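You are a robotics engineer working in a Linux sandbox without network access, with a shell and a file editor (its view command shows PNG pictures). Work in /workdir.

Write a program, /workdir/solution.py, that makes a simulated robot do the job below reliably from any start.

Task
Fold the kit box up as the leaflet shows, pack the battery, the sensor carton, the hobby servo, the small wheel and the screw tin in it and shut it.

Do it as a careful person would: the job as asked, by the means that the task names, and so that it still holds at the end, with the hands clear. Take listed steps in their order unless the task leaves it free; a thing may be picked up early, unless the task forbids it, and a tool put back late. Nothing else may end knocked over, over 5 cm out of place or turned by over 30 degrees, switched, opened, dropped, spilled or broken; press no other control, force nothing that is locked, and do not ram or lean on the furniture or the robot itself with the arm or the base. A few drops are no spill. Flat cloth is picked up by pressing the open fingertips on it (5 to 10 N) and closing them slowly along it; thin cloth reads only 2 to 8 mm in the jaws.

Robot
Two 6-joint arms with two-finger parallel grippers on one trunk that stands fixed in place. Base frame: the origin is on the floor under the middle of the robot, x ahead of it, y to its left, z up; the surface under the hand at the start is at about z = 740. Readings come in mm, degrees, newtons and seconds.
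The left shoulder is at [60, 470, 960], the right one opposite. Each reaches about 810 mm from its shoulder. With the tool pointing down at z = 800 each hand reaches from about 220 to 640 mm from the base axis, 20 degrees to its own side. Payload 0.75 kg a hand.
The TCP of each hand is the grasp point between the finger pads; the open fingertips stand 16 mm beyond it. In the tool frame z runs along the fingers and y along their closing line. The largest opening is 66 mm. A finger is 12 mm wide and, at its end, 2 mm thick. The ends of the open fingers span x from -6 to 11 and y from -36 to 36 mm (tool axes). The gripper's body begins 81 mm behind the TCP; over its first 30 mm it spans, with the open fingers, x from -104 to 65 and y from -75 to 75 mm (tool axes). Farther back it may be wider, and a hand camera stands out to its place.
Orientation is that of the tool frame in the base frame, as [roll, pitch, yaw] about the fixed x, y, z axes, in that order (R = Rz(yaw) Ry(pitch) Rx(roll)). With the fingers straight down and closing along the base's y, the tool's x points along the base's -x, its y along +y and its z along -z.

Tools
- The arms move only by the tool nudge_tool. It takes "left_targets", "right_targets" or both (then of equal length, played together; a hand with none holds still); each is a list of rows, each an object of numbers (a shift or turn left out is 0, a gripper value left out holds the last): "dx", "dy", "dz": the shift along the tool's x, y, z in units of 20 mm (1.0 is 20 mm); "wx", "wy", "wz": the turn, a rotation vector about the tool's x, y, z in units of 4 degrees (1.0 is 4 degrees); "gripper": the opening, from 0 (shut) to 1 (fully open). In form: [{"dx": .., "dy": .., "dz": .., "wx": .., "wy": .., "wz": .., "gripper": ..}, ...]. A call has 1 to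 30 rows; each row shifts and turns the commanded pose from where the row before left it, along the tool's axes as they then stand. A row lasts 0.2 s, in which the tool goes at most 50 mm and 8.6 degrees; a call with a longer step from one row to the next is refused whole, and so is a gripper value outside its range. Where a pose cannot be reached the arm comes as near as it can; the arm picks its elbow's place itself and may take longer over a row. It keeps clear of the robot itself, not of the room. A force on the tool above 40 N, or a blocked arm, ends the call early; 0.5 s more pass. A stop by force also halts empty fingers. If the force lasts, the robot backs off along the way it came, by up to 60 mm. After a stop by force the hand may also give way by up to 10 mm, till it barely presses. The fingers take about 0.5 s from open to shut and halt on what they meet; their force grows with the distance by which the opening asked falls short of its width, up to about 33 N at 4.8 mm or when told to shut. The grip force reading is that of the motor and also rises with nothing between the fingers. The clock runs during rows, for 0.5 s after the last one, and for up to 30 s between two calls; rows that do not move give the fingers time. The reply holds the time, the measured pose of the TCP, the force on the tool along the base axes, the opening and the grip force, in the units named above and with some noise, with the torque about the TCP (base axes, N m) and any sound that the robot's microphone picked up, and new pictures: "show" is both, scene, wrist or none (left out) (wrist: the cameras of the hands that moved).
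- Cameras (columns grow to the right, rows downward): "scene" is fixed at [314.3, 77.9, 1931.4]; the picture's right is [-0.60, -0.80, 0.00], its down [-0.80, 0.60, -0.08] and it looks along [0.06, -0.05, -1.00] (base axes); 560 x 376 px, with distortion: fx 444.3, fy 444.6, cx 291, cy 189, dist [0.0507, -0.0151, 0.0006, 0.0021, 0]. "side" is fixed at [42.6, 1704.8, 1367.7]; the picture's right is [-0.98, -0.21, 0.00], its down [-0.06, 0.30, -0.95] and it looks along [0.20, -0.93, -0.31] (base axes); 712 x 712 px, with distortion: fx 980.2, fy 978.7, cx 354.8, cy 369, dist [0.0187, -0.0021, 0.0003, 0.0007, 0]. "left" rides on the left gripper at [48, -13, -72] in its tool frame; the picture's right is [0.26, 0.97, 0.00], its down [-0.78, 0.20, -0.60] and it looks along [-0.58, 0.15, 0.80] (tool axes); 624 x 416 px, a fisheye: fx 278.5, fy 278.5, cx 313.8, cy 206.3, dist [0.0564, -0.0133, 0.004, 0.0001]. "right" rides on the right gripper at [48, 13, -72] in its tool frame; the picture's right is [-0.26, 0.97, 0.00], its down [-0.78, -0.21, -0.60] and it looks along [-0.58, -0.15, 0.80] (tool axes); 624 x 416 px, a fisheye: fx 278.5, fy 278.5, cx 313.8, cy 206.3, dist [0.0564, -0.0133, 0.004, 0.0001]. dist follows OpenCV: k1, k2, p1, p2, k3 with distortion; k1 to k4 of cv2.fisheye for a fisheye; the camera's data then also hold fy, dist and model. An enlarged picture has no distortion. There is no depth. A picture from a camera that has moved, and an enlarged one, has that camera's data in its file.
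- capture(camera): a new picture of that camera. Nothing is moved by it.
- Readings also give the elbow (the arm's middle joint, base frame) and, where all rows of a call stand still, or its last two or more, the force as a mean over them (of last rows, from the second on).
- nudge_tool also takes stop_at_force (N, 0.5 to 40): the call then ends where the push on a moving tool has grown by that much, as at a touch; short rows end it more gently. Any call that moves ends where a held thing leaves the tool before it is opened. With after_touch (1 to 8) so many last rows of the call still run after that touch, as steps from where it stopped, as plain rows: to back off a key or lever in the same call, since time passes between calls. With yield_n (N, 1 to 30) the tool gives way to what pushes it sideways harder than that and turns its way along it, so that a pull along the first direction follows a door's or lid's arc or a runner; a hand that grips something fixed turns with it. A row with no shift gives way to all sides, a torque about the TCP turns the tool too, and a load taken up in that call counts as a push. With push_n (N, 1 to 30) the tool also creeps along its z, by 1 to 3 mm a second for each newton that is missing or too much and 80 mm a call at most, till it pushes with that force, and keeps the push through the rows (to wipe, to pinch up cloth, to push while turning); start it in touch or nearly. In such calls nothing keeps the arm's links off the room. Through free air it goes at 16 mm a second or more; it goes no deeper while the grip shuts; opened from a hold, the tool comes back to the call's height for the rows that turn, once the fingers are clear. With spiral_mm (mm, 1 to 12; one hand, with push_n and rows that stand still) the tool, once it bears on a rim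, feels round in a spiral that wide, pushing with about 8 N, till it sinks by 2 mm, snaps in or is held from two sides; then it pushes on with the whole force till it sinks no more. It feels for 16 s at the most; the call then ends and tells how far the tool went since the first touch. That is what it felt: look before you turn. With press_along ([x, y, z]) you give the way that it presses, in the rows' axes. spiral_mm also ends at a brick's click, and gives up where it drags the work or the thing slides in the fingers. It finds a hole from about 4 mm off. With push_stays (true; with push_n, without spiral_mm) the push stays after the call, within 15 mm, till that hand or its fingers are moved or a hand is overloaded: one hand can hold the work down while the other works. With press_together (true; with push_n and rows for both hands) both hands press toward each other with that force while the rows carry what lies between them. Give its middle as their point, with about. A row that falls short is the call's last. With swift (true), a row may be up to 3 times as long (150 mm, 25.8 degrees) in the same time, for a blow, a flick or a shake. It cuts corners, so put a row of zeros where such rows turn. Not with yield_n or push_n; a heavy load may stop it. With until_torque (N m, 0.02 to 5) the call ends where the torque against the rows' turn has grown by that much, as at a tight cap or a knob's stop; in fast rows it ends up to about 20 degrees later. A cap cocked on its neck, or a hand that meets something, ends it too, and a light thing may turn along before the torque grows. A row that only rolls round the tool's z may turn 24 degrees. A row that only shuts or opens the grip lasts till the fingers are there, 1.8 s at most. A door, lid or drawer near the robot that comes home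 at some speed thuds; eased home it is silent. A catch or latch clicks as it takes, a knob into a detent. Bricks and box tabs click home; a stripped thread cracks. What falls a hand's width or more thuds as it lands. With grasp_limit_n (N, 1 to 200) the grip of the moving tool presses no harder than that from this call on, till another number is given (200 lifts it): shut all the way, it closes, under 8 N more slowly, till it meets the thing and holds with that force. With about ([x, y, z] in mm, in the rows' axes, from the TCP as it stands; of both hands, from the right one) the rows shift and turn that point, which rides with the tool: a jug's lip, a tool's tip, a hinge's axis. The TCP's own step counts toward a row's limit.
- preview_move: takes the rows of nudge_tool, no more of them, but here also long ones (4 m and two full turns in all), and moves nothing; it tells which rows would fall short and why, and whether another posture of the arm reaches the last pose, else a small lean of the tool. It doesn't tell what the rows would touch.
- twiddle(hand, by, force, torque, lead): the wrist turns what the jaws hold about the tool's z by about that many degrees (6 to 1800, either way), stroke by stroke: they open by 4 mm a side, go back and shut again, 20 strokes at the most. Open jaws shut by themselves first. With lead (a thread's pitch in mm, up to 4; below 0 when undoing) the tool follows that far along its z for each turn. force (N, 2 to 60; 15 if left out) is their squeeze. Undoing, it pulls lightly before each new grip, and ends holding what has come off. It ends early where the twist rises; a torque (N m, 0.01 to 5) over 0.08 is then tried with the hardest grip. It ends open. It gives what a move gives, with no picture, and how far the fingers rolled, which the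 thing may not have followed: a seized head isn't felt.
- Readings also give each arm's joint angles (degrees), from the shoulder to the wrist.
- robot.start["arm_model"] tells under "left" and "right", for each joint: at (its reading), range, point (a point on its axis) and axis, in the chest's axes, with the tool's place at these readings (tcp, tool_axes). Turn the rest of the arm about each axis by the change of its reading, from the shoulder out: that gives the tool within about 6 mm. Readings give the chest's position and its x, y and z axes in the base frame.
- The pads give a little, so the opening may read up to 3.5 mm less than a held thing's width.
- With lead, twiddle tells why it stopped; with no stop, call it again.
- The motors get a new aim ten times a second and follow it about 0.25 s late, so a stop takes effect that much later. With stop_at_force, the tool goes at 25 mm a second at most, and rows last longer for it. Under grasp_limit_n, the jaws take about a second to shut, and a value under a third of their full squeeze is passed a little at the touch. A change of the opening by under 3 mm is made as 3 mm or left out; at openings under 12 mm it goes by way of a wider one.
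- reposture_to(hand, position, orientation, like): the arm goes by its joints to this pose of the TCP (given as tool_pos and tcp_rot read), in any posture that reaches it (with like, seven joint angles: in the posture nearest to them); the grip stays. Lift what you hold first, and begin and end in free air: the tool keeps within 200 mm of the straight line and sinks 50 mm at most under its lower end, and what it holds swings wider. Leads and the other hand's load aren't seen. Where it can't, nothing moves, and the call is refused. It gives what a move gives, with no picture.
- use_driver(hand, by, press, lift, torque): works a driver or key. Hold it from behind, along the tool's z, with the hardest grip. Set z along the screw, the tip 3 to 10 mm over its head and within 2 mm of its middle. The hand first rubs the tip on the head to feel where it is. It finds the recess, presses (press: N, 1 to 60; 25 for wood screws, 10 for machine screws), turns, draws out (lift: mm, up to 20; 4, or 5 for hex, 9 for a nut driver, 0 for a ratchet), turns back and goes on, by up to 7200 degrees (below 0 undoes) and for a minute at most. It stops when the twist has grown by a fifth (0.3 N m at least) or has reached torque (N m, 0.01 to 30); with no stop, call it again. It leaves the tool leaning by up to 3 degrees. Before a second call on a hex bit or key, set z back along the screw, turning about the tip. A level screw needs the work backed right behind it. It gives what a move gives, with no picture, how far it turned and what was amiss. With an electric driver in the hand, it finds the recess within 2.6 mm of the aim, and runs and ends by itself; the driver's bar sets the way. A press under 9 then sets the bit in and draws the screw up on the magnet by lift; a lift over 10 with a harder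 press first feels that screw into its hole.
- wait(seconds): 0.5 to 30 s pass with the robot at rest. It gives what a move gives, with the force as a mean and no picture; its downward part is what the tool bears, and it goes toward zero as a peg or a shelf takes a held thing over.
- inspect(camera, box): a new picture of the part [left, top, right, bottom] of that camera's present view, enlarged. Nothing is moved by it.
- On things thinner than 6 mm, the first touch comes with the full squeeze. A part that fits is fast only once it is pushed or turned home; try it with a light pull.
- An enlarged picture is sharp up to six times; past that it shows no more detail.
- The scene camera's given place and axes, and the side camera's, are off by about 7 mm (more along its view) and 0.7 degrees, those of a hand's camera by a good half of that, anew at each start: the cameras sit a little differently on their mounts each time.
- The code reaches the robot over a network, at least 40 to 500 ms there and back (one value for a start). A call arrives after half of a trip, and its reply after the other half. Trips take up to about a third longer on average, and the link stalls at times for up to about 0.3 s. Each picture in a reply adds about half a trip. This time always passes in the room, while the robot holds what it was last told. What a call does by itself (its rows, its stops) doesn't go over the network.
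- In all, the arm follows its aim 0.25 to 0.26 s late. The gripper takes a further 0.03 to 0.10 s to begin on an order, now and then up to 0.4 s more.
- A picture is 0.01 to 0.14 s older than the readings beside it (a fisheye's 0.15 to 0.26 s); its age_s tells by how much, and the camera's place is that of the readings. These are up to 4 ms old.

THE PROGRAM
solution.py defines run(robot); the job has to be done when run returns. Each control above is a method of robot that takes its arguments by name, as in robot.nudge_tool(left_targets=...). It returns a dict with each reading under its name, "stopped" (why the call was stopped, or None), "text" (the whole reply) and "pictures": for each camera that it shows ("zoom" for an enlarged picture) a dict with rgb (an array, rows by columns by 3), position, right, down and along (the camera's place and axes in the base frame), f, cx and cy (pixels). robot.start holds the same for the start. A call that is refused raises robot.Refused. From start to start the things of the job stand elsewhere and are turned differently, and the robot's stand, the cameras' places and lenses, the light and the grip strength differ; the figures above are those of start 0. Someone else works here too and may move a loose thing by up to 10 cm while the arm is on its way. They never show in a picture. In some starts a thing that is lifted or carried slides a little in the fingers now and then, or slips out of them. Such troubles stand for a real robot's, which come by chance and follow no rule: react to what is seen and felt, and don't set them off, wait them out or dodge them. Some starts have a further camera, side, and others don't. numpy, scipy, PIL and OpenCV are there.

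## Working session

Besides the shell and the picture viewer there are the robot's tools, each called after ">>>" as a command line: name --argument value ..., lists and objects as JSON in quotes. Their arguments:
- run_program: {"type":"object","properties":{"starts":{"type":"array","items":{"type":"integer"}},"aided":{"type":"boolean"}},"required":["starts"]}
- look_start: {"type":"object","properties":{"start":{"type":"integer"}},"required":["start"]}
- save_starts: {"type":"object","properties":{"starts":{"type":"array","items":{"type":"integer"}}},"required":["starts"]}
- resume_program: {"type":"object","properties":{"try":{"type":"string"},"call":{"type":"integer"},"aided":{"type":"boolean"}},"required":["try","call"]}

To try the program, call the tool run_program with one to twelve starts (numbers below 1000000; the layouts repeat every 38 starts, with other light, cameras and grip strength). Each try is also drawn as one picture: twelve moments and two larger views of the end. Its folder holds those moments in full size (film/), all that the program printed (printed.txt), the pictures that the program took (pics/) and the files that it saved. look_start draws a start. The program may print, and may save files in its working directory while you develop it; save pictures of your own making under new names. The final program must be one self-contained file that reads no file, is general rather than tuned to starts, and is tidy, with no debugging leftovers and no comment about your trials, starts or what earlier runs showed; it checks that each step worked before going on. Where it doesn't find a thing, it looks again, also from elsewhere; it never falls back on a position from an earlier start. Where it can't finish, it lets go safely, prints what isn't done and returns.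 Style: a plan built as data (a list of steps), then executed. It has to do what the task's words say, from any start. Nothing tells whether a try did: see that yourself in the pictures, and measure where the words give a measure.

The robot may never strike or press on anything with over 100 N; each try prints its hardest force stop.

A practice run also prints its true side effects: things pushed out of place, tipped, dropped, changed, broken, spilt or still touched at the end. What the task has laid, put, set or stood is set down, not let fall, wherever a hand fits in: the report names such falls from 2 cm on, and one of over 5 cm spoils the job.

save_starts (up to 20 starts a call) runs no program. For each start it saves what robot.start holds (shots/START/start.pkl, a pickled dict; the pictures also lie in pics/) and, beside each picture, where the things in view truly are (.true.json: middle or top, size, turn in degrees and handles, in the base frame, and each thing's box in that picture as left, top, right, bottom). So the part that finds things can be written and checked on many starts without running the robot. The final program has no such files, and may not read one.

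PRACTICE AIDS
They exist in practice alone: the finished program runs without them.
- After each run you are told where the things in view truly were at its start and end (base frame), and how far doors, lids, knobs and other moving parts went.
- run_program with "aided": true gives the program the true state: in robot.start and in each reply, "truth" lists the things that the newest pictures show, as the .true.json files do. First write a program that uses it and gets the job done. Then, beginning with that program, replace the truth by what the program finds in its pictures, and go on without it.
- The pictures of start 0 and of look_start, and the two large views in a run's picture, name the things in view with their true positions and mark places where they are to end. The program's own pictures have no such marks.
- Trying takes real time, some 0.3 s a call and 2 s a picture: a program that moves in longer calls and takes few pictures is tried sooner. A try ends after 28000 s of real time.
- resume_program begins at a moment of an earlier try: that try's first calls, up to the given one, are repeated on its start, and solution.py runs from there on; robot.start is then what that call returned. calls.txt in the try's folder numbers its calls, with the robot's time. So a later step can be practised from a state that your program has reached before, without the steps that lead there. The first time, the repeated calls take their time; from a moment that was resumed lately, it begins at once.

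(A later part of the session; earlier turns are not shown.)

View /workdir/tmp/a.png

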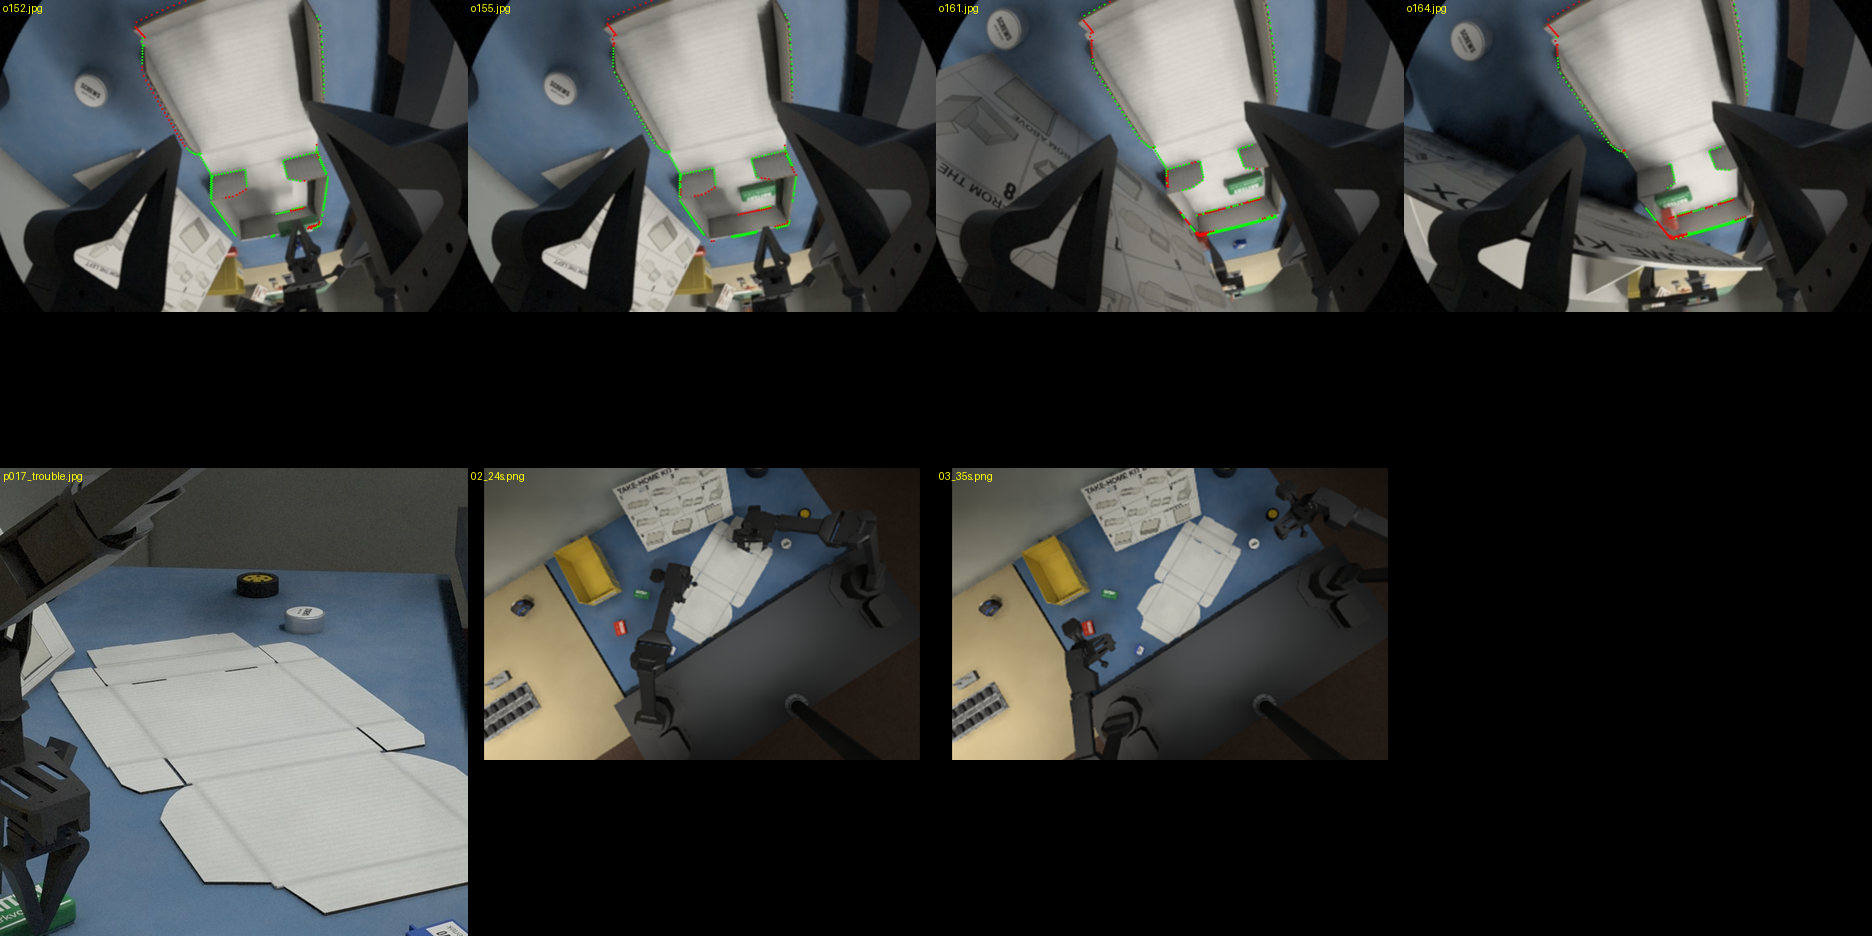

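```bash
cd /workdir && wc -l src/*.py && ls dev && cat dev/build.sh
```

```text
   56 src/a_geom.py
  239 src/b_arm.py
  176 src/c_cam.py
  203 src/d_box.py
  122 src/e_track.py
   84 src/f_items.py
  280 src/g_paths.py
  641 src/h_job.py
 1801 total
build.sh
e1.py
e10.py
e11.py
e12.py
e13.py
e14.py
e15.py
e16.py
e17.py
e18.py
e19.py
e2.py
e20.py
e21.py
e22.py
e23.py
e24.py
e25.py
e26.py
e27.py
e28.py
e29.py
e3.py
e30.py
e31.py
e32.py
e33.py
e34.py
e35.py
e36.py
e37.py
e4.py
e5.py
e6.py
e7.py
e8.py
e9.py
fake.py
fakeall.sh
fold1.py
fold2.py
fold3.py
fold4.py
fold5.py
harness.py
job0.py
lib0.py
mont.py
o.sh
off.py
show.sh
sum.py
util.py
vis0.py
x1.py
x2.py
#!/bin/bash
# usage: build.sh [RESUME ck path or -] [LAST step] [extra files]   (dev build);  build.sh final
cd /workdir
if [ "$1" = final ]; then cat src/[a-h]_*.py > solution.py
else r=${1:--}; { cat src/[a-h]_*.py dev/harness.py "${@:3}"; [ "$r" = - ] && echo "RESUME = None" || echo "RESUME = '$r'"; echo "LAST = ${2:-99}"; } > solution.py; fi
python3 -m py_compile solution.py
```

```bash
cd /workdir && cat src/h_job.py
```

```text
# ---------------------------------------------------------------- the job

NEAR, FAR = 1, -1
FRONT, BACK = -1, 1
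GRIP_HEIGHT = 4.5                              # of the fingertips over what a thing stands on
WORK_ROOM = mirrored([(60, -228), (162, -140), (162, 200), (138, 315), (75, 382)])
TOP = ((-150, -700), (900, 750))               # corners of the region in which things are looked for


def distance_to(points, hull):
    """How far points lie outside the convex hull of other points, seen from above."""
    hull = cv2.convexHull(np.float32(hull)[:, :2].copy())
    return -np.array([cv2.pointPolygonTest(hull, (float(p[0]), float(p[1])), True) for p in points])


def footprint(box):
    return box.point(np.vstack(box.outlines()))


def between(box, at, n):
    """The box at n + 1 even steps from where it is to another place."""
    way = np.r_[at[:2] - box.at[:2], wrap(at[2] - box.at[2])]
    return [box.moved(box.at + t * way) for t in np.linspace(0, 1, n + 1)]


class Job:
    """The steps. Each begins by looking at how things stand, so that it can be done again after a mishap."""

    def __init__(self, robot):
        self.hands = Hands(robot)
        self.items = {item.name: item for item in make_items()}
        self.box = Box(0, 0, 0)
        self.holds = {}                        # where a hand is pinning the box down
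        self.scene = None                      # the scene camera's corrected place and axes
        self.table = None                      # which cells of TOP were seen to be bare table
        self.near = 1                          # the sign of the box's x on the robot's side
        self.front, self.rear = self.hands.arms
        self.work_x = 0.

    # -- moving and looking

    def move(self, arm, ways, height=None, **options):
        """Plays ways with one hand, braced by the other if that holds the box; with a height, travels there first."""
        ways = ways if isinstance(ways, list) else [ways]
        self.holds.pop(arm, None)
        if height is not None:
            ways = arm.route(ways[0], height) + ways[1:]
        options.setdefault('brace', next(iter(self.holds), None) if any(w.push[:2].any() for w in ways) else None)
        self.hands.move({arm: ways}, **options)

    def view(self, arm, way=None, height=110):
        """A picture from a hand's camera, taken at a way."""
        if way is None:
            return View(self.hands.call('capture', camera=arm.name)['pictures'][arm.name]).ride_on(arm)
        self.move(arm, arm.eased(Way(way.p, way.R, OPENING, dwell=1)), height, show='wrist')
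        return View(self.hands.reply['pictures'][arm.name]).ride_on(arm)

    def vantage(self, y, z=130, tilt=20, camera=None):
        """A way from which a hand at one end of the box looks along it."""
        return Way(self.box.point(0, y, z), lean(self.box, (0, np.sign(y)), tilt, camera or (0, np.sign(y))))

    def look(self, arm, way=None, creases=(), folds=None, height=110):
        """Finds the box and the angles of some creases anew; returns how well the best of the folds fits."""
        view = self.view(arm, way, height)
        eye, tried = (view.p, view.R), []
        for shift in ((0, 0), (22, 0), (-22, 0), (0, 22), (0, -22)):
            box, score = self.box.moved(self.box.at + (*shift, 0)), 0
            view.p, view.R = eye
            share = track(box, view, creases)
            if folds:
                score = scan(box, view, folds)
                share = track(box, view, creases, (6, 4, 2.5))
            tried.append((share, score, box))
            if share > .65:
                break
        share, score, box = max(tried, key=lambda t: t[0])
        if share < .5:
            raise Failed('the box is not where it was')
        self.box.at, self.box.fold = box.at, box.fold
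        return score

    def gauge(self, arm, name, angles, ways, others=()):
        """Measures a crease from the first of these ways that shows it well."""
        for way in ways:
            if self.look(arm, way, (name, *others), [{name: a} for a in angles], 80) >= 8:
                return self.box.fold[name]
        raise Failed('a panel cannot be made out')

    def overview(self):
        """Takes both hands aside for a picture from the scene camera."""
        self.holds.clear()
        for arm in self.hands.arms:
            self.hands.swing(arm, vec(150, arm.side * 230, 1030), aim(-Z, -Y * arm.side), arm.home)
        view = View(self.hands.call('capture', camera='scene')['pictures']['scene'])
        view.p, view.R = self.scene or (view.p, view.R)
        return view

    def hold(self, arm, at, R, force=22):
        """Pins the box down at a point with the shut fingertips."""
        if self.holds.get(arm) == at:
            return
        p, beside = self.box.point(at), arm in self.holds and abs(self.holds[arm][1] - at[1]) < 30
        R = arm.eased(Way(p + Z * 60, R)).R
        self.move(arm, [touching(p + Z * (18 if beside else 60), R), touching(p + Z * 6, R, step=25),
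                        touching(p, R, force, step=1.5)], 20 if beside else 100)
        if abs(arm.tip()[2] - arm.goal[0][2]) > 7:
            raise Failed('the %s hand did not land on the box' % arm.name)
        self.holds[arm] = at

    def hold_floor(self, arm, y, x=0, force=22):
        end = FRONT if arm is self.front else BACK
        self.hold(arm, (x, y, CARD), lean(self.box, (0, end), 26 if y > END else 20, (0, -end)), force)

    def let_go(self):
        """Opens what is gripped and lifts both hands clear."""
        self.holds.clear()
        for arm in self.hands.arms:
            for _ in range(2):
                p, R = arm.pose()
                grip = min(OPENING, arm.width + 14) if arm.width > 1.5 else 0
                try:
                    if p[2] < TABLE + 140:
                        self.move(arm, [Way(p + Z, R, grip, step=.5, dwell=2), Way(p + Z * 30, R, step=8),
                                        arm.eased(Way(vec(*p[:2], TABLE + 150), R))])
                    break
                except Failed:
                    continue

    def find_again(self):
        """Looks for the box all over the table."""
        if self.scene is None:
            return
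        view = self.overview()
        box = self.box.moved(self.box.at)
        if find_box(view, box, box.at[2] + np.arange(-40, 41, 2.)) > .4 and np.linalg.norm(box.at - self.box.at) > 14:
            self.box.at = box.at

    # -- finding things

    def survey(self):
        """Finds the blank, calibrates both arms against it, and finds the things."""
        for arm in self.hands.arms:
            arm.forget()
        scene = self.overview()
        if find_box(scene, self.box, np.arange(0, 360, 2.)) < .45:
            raise Failed('the blank is not in sight')
        self.calibrate()
        fit_view(scene, self.box, (8, 5, 3, 2), (8, .8))
        self.scene = scene.p, scene.R
        self.near = 1 if cosd(self.box.at[2]) < 0 else -1
        self.front, self.rear = self.hands.arms[::self.near]
        self.work_x = np.clip(self.box.point(0, 83, 0)[0], 372, 410)
        self.search(list(self.items.values()), scene)

    def calibrate(self):
        hands, box, sights = self.hands, self.box, []
        middle = vec(385, np.clip(box.point(0, 83, 0)[1], -40, 40), TABLE)
        for arm in hands.arms:
            hands.swing(arm, vec(330, arm.side * 250, 960), aim(-Z, -X), arm.home)
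        for x, y, z, turn, ahead, aside in ((-10, 130, 190, -20, 0, 0), (30, 150, 110, -80, -10, 0),
                                            (-40, 190, 70, -80, 0, -15), (-60, 170, 90, -20, 15, -10),
                                            (20, 170, 70, 40, -15, 5), (-20, 150, 90, 80, 0, 5)):
            hands.move({arm: Way(middle + vec(x, arm.side * y, z),
                                 aim(vec(sind(ahead), arm.side * sind(aside), -1), rot(Z * arm.side * turn) @ -X),
                                 OPENING, dwell=1) for arm in hands.arms}, show='wrist')
            first = not sights
            for arm in hands.arms:
                view = View(hands.reply['pictures'][arm.name]).ride_on(arm)
                if first:
                    arm.mount = fit_mount([view])
                tried = []
                for shift in ((0, 0), (25, 0), (-25, 0), (0, 25), (0, -25))[:5 if first else 1]:
                    view.place()
                    view.p = view.p + (*shift, 0)
                    tried.append(fit_view(view, box, (30, 20, 12, 6, 3, 2), (15, 4)))
                sights.append(max(tried, key=lambda sight: sight.count))
            if first:
                calibrate(box, sights)
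        for arm in hands.arms:
            arm.mount = fit_mount([sight.view for sight in sights if sight.view.arm is arm])
        seen = [sight for sight in sights if sight.count >= 35]
        if len(seen) < len(sights) - 2 or calibrate(box, seen) > 1.3:
            raise Failed('the pictures of the blank do not agree')

    def search(self, items, scene):
        """Looks for things all over the table: with the scene camera, then with the hands' from several places."""
        def scour(view):
            for item in items:
                at, score = item.find(view, *TOP)
                if score > max(item.score, item.sure):
                    item.at, item.score = at, score
            bare = Plan(view, *TOP, 10., 0).maps['table'] > .6
            self.table = bare if self.table is None else self.table | bare

        for item in items:
            item.score = 0.
        scour(scene)
        for x, y, turn in ((300, 380, 0), (330, 300, 60), (400, 420, -50), (400, 200, 0)):
            ways = {arm: Way(vec(x, arm.side * y, 990), aim(-Z, rot(Z * arm.side * turn) @ -X), OPENING, dwell=1)
                    for arm in self.hands.arms}
            self.hands.move({arm: arm.route(way, 150) for arm, way in ways.items()}, show='wrist')
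            for arm in self.hands.arms:
                scour(View(self.hands.reply['pictures'][arm.name]).ride_on(arm))
            if all(item.score for item in items):
                return

    def nearest(self, p):
        return self.hands.left if p[1] > 0 else self.hands.right

    def spot(self, item):
        """Looks closely at where a thing was, and all over the table if it is not there. Returns the hand for it."""
        for _ in range(2):
            if item.at is not None:
                arm = self.nearest(item.at)
                out = vec(*(item.at - arm.points[1])[:2], 0)
                over = vec(*item.at[:2], TABLE) - unit(out) * max(0, np.linalg.norm(out) - 540)
                for height, turn in ((110, 0), (190, 80)):
                    view = self.view(arm, Way(over + Z * height, aim(-Z, rot(Z * turn) @ -out)))
                    at, score = item.find(view, item.at[:2] - 160, item.at[:2] + 160)
                    if score > max(.6, item.sure):
                        item.at = at
                        return arm
            self.search([item], self.overview())
        raise Failed('the %s is not in sight' % item.name)

    # -- handling things

    def free_place(self, item, arm, keep_out):
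        """The nearest bare place for a thing within easy reach, outside some outlines."""
        bare = cv2.erode(np.uint8(self.table), np.ones((2 * int((item.radius + 10) / 10) + 1,) * 2, np.uint8))
        places = np.argwhere(bare) * 10. + TOP[0]
        places = places[np.abs(np.linalg.norm(places - arm.points[1][:2], axis=1) - 380) < 170]
        places = places[(places[:, 0] > self.work_x - 150) & (places[:, 1] * arm.side > 0)]
        for other in self.items.values():
            if other is not item and other.at is not None:
                places = places[np.linalg.norm(places - other.at[:2], axis=1) > item.radius + other.radius + 22]
        for outline in keep_out:
            places = places[distance_to(places, outline) > item.radius + 20]
        if not len(places):
            raise Failed('there is no room for the ' + item.name)
        return vec(*places[np.linalg.norm(places - item.at[:2], axis=1).argmin()], TABLE)

    def rake(self, item, arm, to):
        """Draws a thing that is too far off for an upright hand nearer, with the fingertips on its top."""
        p, to = vec(*item.at[:2], TABLE + 20), to + Z * 20
        R = arm.eased(Way(p + unit(p - to) * 8, aim(-Z, arm.points[1] - p))).R
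        pull = unit(to - p) * 4 - Z * 9
        end = touching(to, R)
        self.move(arm, [arm.eased(touching(p - unit(p - to) * 30 + Z * 60, R)), touching(p + Z * 20, R, step=15),
                        touching(p + Z * 5, R, step=8), touching(p, R, 9, step=1.5, dwell=1),
                        Way(end.p, R, push=pull, step=10), Way(end.p + Z * 40, R, step=8)], 100)
        item.at[:2] = to[:2]

    def grip_axes(self, item, arm):
        """Tool axes for taking a thing: across it, or for a round one where the fingers have most room."""
        inward = unit(vec(*(arm.points[1] - item.at)[:2], 0))
        if item.period:
            along = rot(Z * item.at[2]) @ X
            return aim(-Z, along * np.sign(along @ inward + 1e-9))

        def room(R):
            tips = item.at[:2] + np.outer((1, -1), R[:2, 1]) * (item.width / 2 + 14)
            gaps = [np.linalg.norm(tips - other.at[:2], axis=1).min() - other.radius
                    for other in self.items.values() if other is not item and other.at is not None]
            return min(20, distance_to(tips, footprint(self.box)).min(), *gaps)
        return max((aim(-Z, rot(Z * turn) @ inward) for turn in (0, 30, -30, 60, -60, 90)), key=room)

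    def grasp(self, item):
        """Takes a thing; returns the hand and the thing's middle on its underside in tool axes."""
        arm = self.spot(item)
        if np.linalg.norm((item.at - arm.points[1])[:2]) > 592:
            self.rake(item, arm, self.free_place(item, arm, [footprint(self.box)]))
            arm = self.spot(item)
        for _ in range(3):
            was, R = item.at, self.grip_axes(item, arm)
            view = self.view(arm, Way(vec(*was[:2], TABLE + 65), R), 65)
            at, score = item.find(view, was[:2] - 150, was[:2] + 150)
            if score < max(.6, item.sure):
                raise Failed('the %s is no longer where it was' % item.name)
            item.at = at
            if np.linalg.norm((at - was)[:2]) < 12:
                break
        R = self.grip_axes(item, arm) if item.period else R
        middle = vec(*item.at[:2], TABLE)
        p = middle + rot(Z * item.at[2]) @ X * item.grasp + Z * GRIP_HEIGHT
        self.move(arm, [Way(p + Z * 30, R, min(OPENING, item.width + 22)), Way(p, R, step=8)], step=20)
        if arm.tip()[2] - p[2] > 6:
            raise Failed('a finger came down on the ' + item.name)
        self.move(arm, Way(p, R, 0, dwell=5), grasp_limit_n=25)
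        if abs(arm.width + 1.5 - item.width) > 5:
            raise Failed('the %s is not properly in the fingers' % item.name)
        return arm, R.T @ (middle - p)

    def carry(self, item, arm, offset, to, R, before_setting_down=None):
< truncated lines 297-342 >
...               arm = self.spot(item)
                if in_the_way(item):
                    arm, offset = self.grasp(item)
                    self.carry(item, arm, offset, self.free_place(item, arm, keep_out), arm.goal[1])

    def slide(self, y):
        """Drags the box with both hands until it lies square to the robot with its floor at this y."""
        box, goal = self.box, self.work_place(y)
        for _ in range(4):
            self.look(self.rear, self.vantage(250, 150, 10))
            shift, turn = np.linalg.norm((goal - box.at)[:2]), abs(wrap(goal[2] - box.at[2]))
            flat = box.fold['front'] < 20
            if shift < 13 and turn < (3.5 if flat else 7):
                return
            self.holds.clear()
            self.hold_floor(self.front, -180 if flat else -35, force=14)
            self.hold(self.rear, (0, 285, CARD), lean(box, (0, 1), 8, (0, 1)), 14)
            sweep, paths = between(box, goal, 2 + int((shift + 4 * turn) / 9)), {}
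            for arm in self.hands.arms:
                p, R = arm.goal
                P = [b.point(box.local(p)) for b in sweep]
                paths[arm] = [arm.eased(Way(a, b.R @ box.R.T @ R, push=6 * unit(d) - 14 * Z))
                              for a, b, d in zip(P, sweep, np.gradient(P, axis=0))]
                paths[arm].append(Way(P[-1], paths[arm][-1].R, push=-14 * Z, dwell=1))
            box.at = goal.copy()
            self.hands.move(paths)
        raise Failed('the box does not follow the hands')

    def pinch(self, arm, cut, width, rest, turn):
        self.move(arm, pinch_ways(cut, width, rest, turn)[0], 60, step=15)
        u, z = cut.finger(arm, -1)
        if abs(z - CARD) > 7:
            raise Failed('the finger did not land beside the crease')
        self.move(arm, pinch_ways(cut, width, rest, turn, -u)[1], step=15, grasp_limit_n=12 if rest < 3 else 10)
        arm.nudge = arm.nudge + Z * (CARD - z)

    def fold_panel(self, arm, pin, name, crease, pitches, size, most, press, least, ears=()):
        """Starts a panel's crease by pinching, then bends it to most, until it stays at least at an angle."""
        box = self.box
        for _ in range(8):
            cut = Cut(box, *crease, pitches[0])
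            ways = [cut.way(u, 105, 0, 0) for u in ((8, -55) if box.fold[name] < 50 else (-55, 8))]
            for way in ways:
                way.p = way.p + cut.camera * 20
            angle = self.gauge(arm, name, np.arange(0, 125, 4.), ways, ears if box.fold[name] > 50 else ())
            if angle >= least:
                return
            self.hold_floor(self.front if arm is self.rear else self.rear, *pin)
            if angle < 16:
                self.pinch(arm, Cut(box, *crease, pitches[0]), size[0], max(0, angle), 32)
                box.fold[name] += 9
                continue
            cut = Cut(box, *crease, pitches[1])
            bend, back = bend_ways(cut, *size, angle, most - 3 * bool(press), press)
            self.move(arm, bend, 70)
            for _ in range(4):
                short = most - cut.bent(arm)
                if short < 1.5:
                    break
                last = bend[-1]
                last.p, last.step, last.dwell = last.p + cut.v(*polar(min(short, 8) * .66, most + 90)), 2, 3
                self.move(arm, last)
            self.hands.call('wait', seconds=6)
            self.move(arm, back)
            box.fold.update({name: KEEPS * most, **{ear: -40 for ear in ears}})
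        raise Failed('the crease does not keep its fold')

    def fold_side(self, which):
        s = which * self.near
        self.fold_panel(self.front, (52, -32 * s), ('side', s), ((s * SIDE, -50), (s, 0), (0, -1)),
                        (12, 12) if which == NEAR else (15, 18), (51.7, 186), 153, 8, 84,
                        (('front ear', s), ('back ear', s)))

    def fold_wing(self, which):
        s = which * self.near
        self.fold_panel(self.rear, (164, -44 * s), ('wing', s), ((s * WING, 282), (s, 0), (0, 1)),
                        (12, 14) if which == NEAR else (4, 16), (44.4, 169), 160, 2, 94)

    def fold_flap(self):
        self.fold_panel(self.rear, (162, 0), 'flap', ((0, LID_END), (0, 1), (self.near, 0)),
                        (0, 0), (43.4, 163), 112, 0, 52)

    def fold_ear(self, end, which):
        box, s = self.box, which * self.near
        name = ('front ear' if end == FRONT else 'back ear', s)
        arm, holder, pin = (self.front, self.rear, 60) if end == FRONT else (self.rear, self.front, -35)
        for _ in range(3):
            ways = [self.vantage(end * 150), self.vantage(end * 190, 150)]
            angle = self.gauge(arm, name, np.arange(-72, 116, 5.), ways, [('side', s)] if end == FRONT else ())
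            if angle > 80:
                return
            self.hold_floor(holder, pin)
            bend, back = ear_ways(box, s, end, angle)
            self.move(arm, bend, 80, step=20)
            self.hands.call('wait', seconds=5)
            self.move(arm, back, step=20)
            box.fold[name] = 87
        raise Failed('the ear does not stay in')

    def square_sides(self):
        """Sets both sides upright, so that the inner wall will pass between them."""
        sides = ('side', 1), ('side', -1)
        for _ in range(3):
            self.look(self.front, self.vantage(-150), (*sides, ('front ear', 1), ('front ear', -1)))
            leaning = [s for _, s in sides if self.box.fold['side', s] < 87]
            if not leaning:
                return
            self.hold_floor(self.rear, 60)
            for s in leaning:
                self.move(self.front, square_ways(Cut(self.box, (s * SIDE, -55), (s, 0), (0, -1), 15)), 75, step=20)
                self.box.fold['side', s] = 90

    def front_cut(self, y=END):
        return Cut(self.box, (0, -y), (0, -1), (self.near, 0))

    def gauge_front(self):
        """Measures the front wall's angle and the sum of the two creases above it."""
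        fold = self.box.fold
        if fold['front'] < 20:
            self.gauge(self.front, 'inner', np.arange(0, 50, 4.), [self.front_cut().way(70, 110, 0, 0)], ['front'])
        else:
            folds = [{'front': a, 'top': .2 * b + b * b / 800, 'inner': .8 * b - b * b / 800}
                     for a in range(20, 92, 5) for b in range(10, 181, 10)]
            self.look(self.front, self.front_cut().way(60, 130, 0, 0), ('front', 'inner'), folds, 130)
        return fold['front'], fold['top'] + fold['inner']

    def raise_front(self):
        for _ in range(6):
            front, over = self.gauge_front()
            if front > 30:
                return
            self.hold_floor(self.rear, 74)
            if over < 9:
                self.pinch(self.front, self.front_cut(ROLL), 50.1, max(0, over), 40)
                self.box.fold['inner'] = 14
            else:
                self.move(self.front, raise_ways(self.front_cut(), 50 * sind(over) + 109 * sind(front)), 60, step=20)
                self.box.fold.update(front=46, top=4, inner=15)
        raise Failed('the front wall does not stay up')

    def press_wall(self, y):
        """The rear hand presses on the top of the double wall."""
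        box, arm = self.box, self.rear
        p = box.point(self.near * 75, y, HIGH + 2)
        R = arm.eased(Way(p + Z * 25, lean(box, (0, 1), 22, (0, -1)))).R
        self.move(arm, [Way(p + Z * 25, R, 0), Way(p + Z * 8, R, step=8, dwell=1),
                        Way(p, R, push=box.R @ vec(0, -2, -14), step=1.5),
                        Way(p - Z, R, push=box.R @ vec(0, -3, -27), step=.5, dwell=5)], 80)
        self.move(arm, [Way(p + Z * 3, R, step=1), Way(p + Z * 25, R, step=10), self.vantage(100, 130, 20, (0, -1))])

    def lock_front(self):
        """Rolls the inner wall over the ears, clamps it and works it up and down until its tabs click into the floor."""
        box, arm, clicks = self.box, self.front, self.hands.clicks
        front, over = self.gauge_front()
        self.hold_floor(self.rear, 74)
        cut = Cut(box, (-self.near * 45, -END), (0, -1), (self.near, 0))
        box.fold.update(front=52, top=35, inner=65)
        roll = roll_ways(cut, front, over) if front < 80 else [cut.way(-3.3, z, 0, 0, grip=40) for z in (75, 16)]
        self.move(arm, roll + [clamp_way(cut, -4, 16)], 130, step=15, grasp_limit_n=200)
        for tilt in (10, 16):
            if arm.width > 11.5:
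                z = arm.tip()[2] - TABLE
                self.move(arm, [clamp_way(cut, tilt, z + 1, 4), clamp_way(cut, -4, z - 1)])
        for shift in (3, 0, 6):
            if self.hands.clicks < clicks + 2 and arm.width < 11.5:
                self.press_wall(box.local(arm.tip())[1] + shift)
        p, R = arm.pose()
        self.move(arm, [Way(p, R, 45, dwell=2), Way(p + Z * 70, R)], step=15)
        if self.hands.clicks < clicks + 2 and front < 80:
            raise Failed('the tabs did not click')
        box.fold.update({'front': 90, 'top': 82, 'inner': 98, ('side', 1): 90, ('side', -1): 90,
                         ('front ear', 1): 90, ('front ear', -1): 90})
        self.look(arm, self.vantage(-150))

    def slot(self, item, arm):
        """Where a thing goes in the box, and the tool axes for setting it there."""
        away, left, across = item.slot
        camera = (0, -self.near * arm.side) if across else (self.near, 0)
        return self.box.point(-self.near * away, 4.5 - self.near * left, CARD), lean(self.box, (0, 0), 0, camera)

    def pack(self, name):
        """One hand puts a thing in its place while the other watches the box."""
        item = self.items[name]
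        if item.at is None:
            self.spot(item)
        for arm in self.hands.arms:
            if arm is not self.nearest(item.at) or arm in self.holds:
                self.look(arm, self.vantage(300 if arm is self.rear else -260, 150, 10))
        arm, offset = self.grasp(item)

        def slot_now():
            self.look(self.rear if arm is self.front else self.front)
            return self.slot(item, arm)

        self.carry(item, arm, offset, *self.slot(item, arm), slot_now)

    def gauge_lid(self):
        """Measures the back wall's and the lid's angles."""
        fold = self.box.fold
        if fold['back'] < 25:
            folds = [{'back': a * 2 / 3, 'lid': a / 3} for a in np.arange(0, 40, 1.5)]
            self.look(self.rear, self.vantage(340, 150, 10), ['back'], folds)
        else:
            folds = [{'back': a, 'lid': b} for a in range(10, 91, 5) for b in range(0, 91, 3)]
            self.look(self.front, self.vantage(-200, 200), ['back', 'lid'], folds, 220)
        return fold['back'], fold['lid']

    def shut(self):
        """Brings the back wall and the lid over, tucks the flap in behind the front wall and presses the lid home."""
        box, front, rear = self.box, self.front, self.rear

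        def hold_wall():
            self.hold(front, (0, -90, HIGH), lean(box, (0, -1), 35, (0, 1)), 24)

        rest = self.gauge_lid()
        for _ in range(2):
            if sum(rest) < 4:
                hold_wall()
                grasp, lift, back = loosen_ways(box, self.near)
                self.move(rear, grasp, 80, grasp_limit_n=10)
                self.move(rear, lift)
                self.hands.call('wait', seconds=6)
                self.move(rear, back)
                box.fold.update(back=4, lid=2)
                rest = self.gauge_lid()
        hold_wall()
        over, down = lid_ways(box, self.near, rest)
        box.fold.update(back=55, lid=35)
        self.move(rear, over, 110, step=20)

        tuck, (p, R) = tuck_ways(box, self.near, box.fold['flap']), front.pose()
        self.move(front, [Way(p + Z, R, step=.5), Way(p + box.R @ vec(0, -14, 6), R, step=6),
                          Way(box.point(0, -135, 85), R), Way(box.point(0, -150, 95), tuck[0].R)], step=20)
        self.move(rear, down)
        self.move(front, tuck, step=15)
        (p, R), (q, S) = front.pose(), rear.pose()
        self.hands.move({rear: Way(q + box.R @ vec(0, -3, -11), S, push=box.R @ vec(0, -5, -8), step=2, dwell=2),
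                         front: [Way(p, R, push=front.push, dwell=3), Way(p + box.R @ vec(0, -16, 3), R, step=3)]})

        p, R = box.point(0, -58, HIGH), lean(box, (0, -1), 15, (self.near, 0))
        self.move(front, [Way(box.point(0, -100, 100), R), Way(p + Z * 44, R), Way(p + Z * 24, R, step=10),
                          Way(p, R, push=-3 * Z, step=4, dwell=2)], step=15)
        for force in (7, 11, 16):
            if front.tip()[2] - p[2] > 1:
                self.move(front, Way(p, R, push=-force * Z, dwell=3))
        if front.tip()[2] - p[2] > 10:
            raise Failed('the flap is not behind the front wall')
        self.hands.call('wait', seconds=8)
        q, S = rear.pose()
        self.move(rear, [Way(q + box.R @ vec(0, 4, 4), S, step=2), Way(q + box.R @ vec(0, 30, 80), S, step=15),
                         self.vantage(250, 150)])
        box.fold.update(back=90, lid=89, flap=90)
        if self.gauge_lid()[1] < 84:
            raise Failed('the lid does not stay down')


PLAN = [('find the blank and the things', Job.survey),
        ('make room around the blank', Job.clear, 50),
        ('slide the blank between the hands', Job.slide, 50),
        ('fold up the near side', Job.fold_side, NEAR),
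        ('fold up the far side', Job.fold_side, FAR),
        ('fold in the far front ear', Job.fold_ear, FRONT, FAR),
        ('fold in the near front ear', Job.fold_ear, FRONT, NEAR),
        ('set the sides upright', Job.square_sides),
        ('fold up the front wall', Job.raise_front),
        ('fold down the inner wall', Job.lock_front),
        ('fold in the far back ear', Job.fold_ear, BACK, FAR),
        ('fold in the near back ear', Job.fold_ear, BACK, NEAR),
        ('slide the lid between the hands', Job.slide, 140),
        ('fold up the near wing', Job.fold_wing, NEAR),
        ('fold up the far wing', Job.fold_wing, FAR),
        ('fold up the flap', Job.fold_flap),
        ('slide the box between the hands', Job.slide, 10),
        *[('pack the ' + item.name, Job.pack, item.name) for item in make_items()],
        ('shut the lid', Job.shut)]
TRIES = 4


def attempt(job, label, step, *arguments):
    """Does one step; after a mishap, lets go, finds the box again and tries anew."""
    for tried in range(TRIES):
        try:
            if tried:
                job.find_again()
            step(job, *arguments)
            return True
        except (Failed, job.hands.robot.Refused) as trouble:
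            print('Trouble trying to %s: %s' % (label, trouble))
            job.let_go()
    return False


def run(robot):
    job = Job(robot)
    for done, step in enumerate(PLAN):
        if not attempt(job, *step):
            print('Not done: ' + '; '.join(label for label, *_ in PLAN[done:]))
            return
    job.let_go()
    print('The box is folded, packed and shut.')
```

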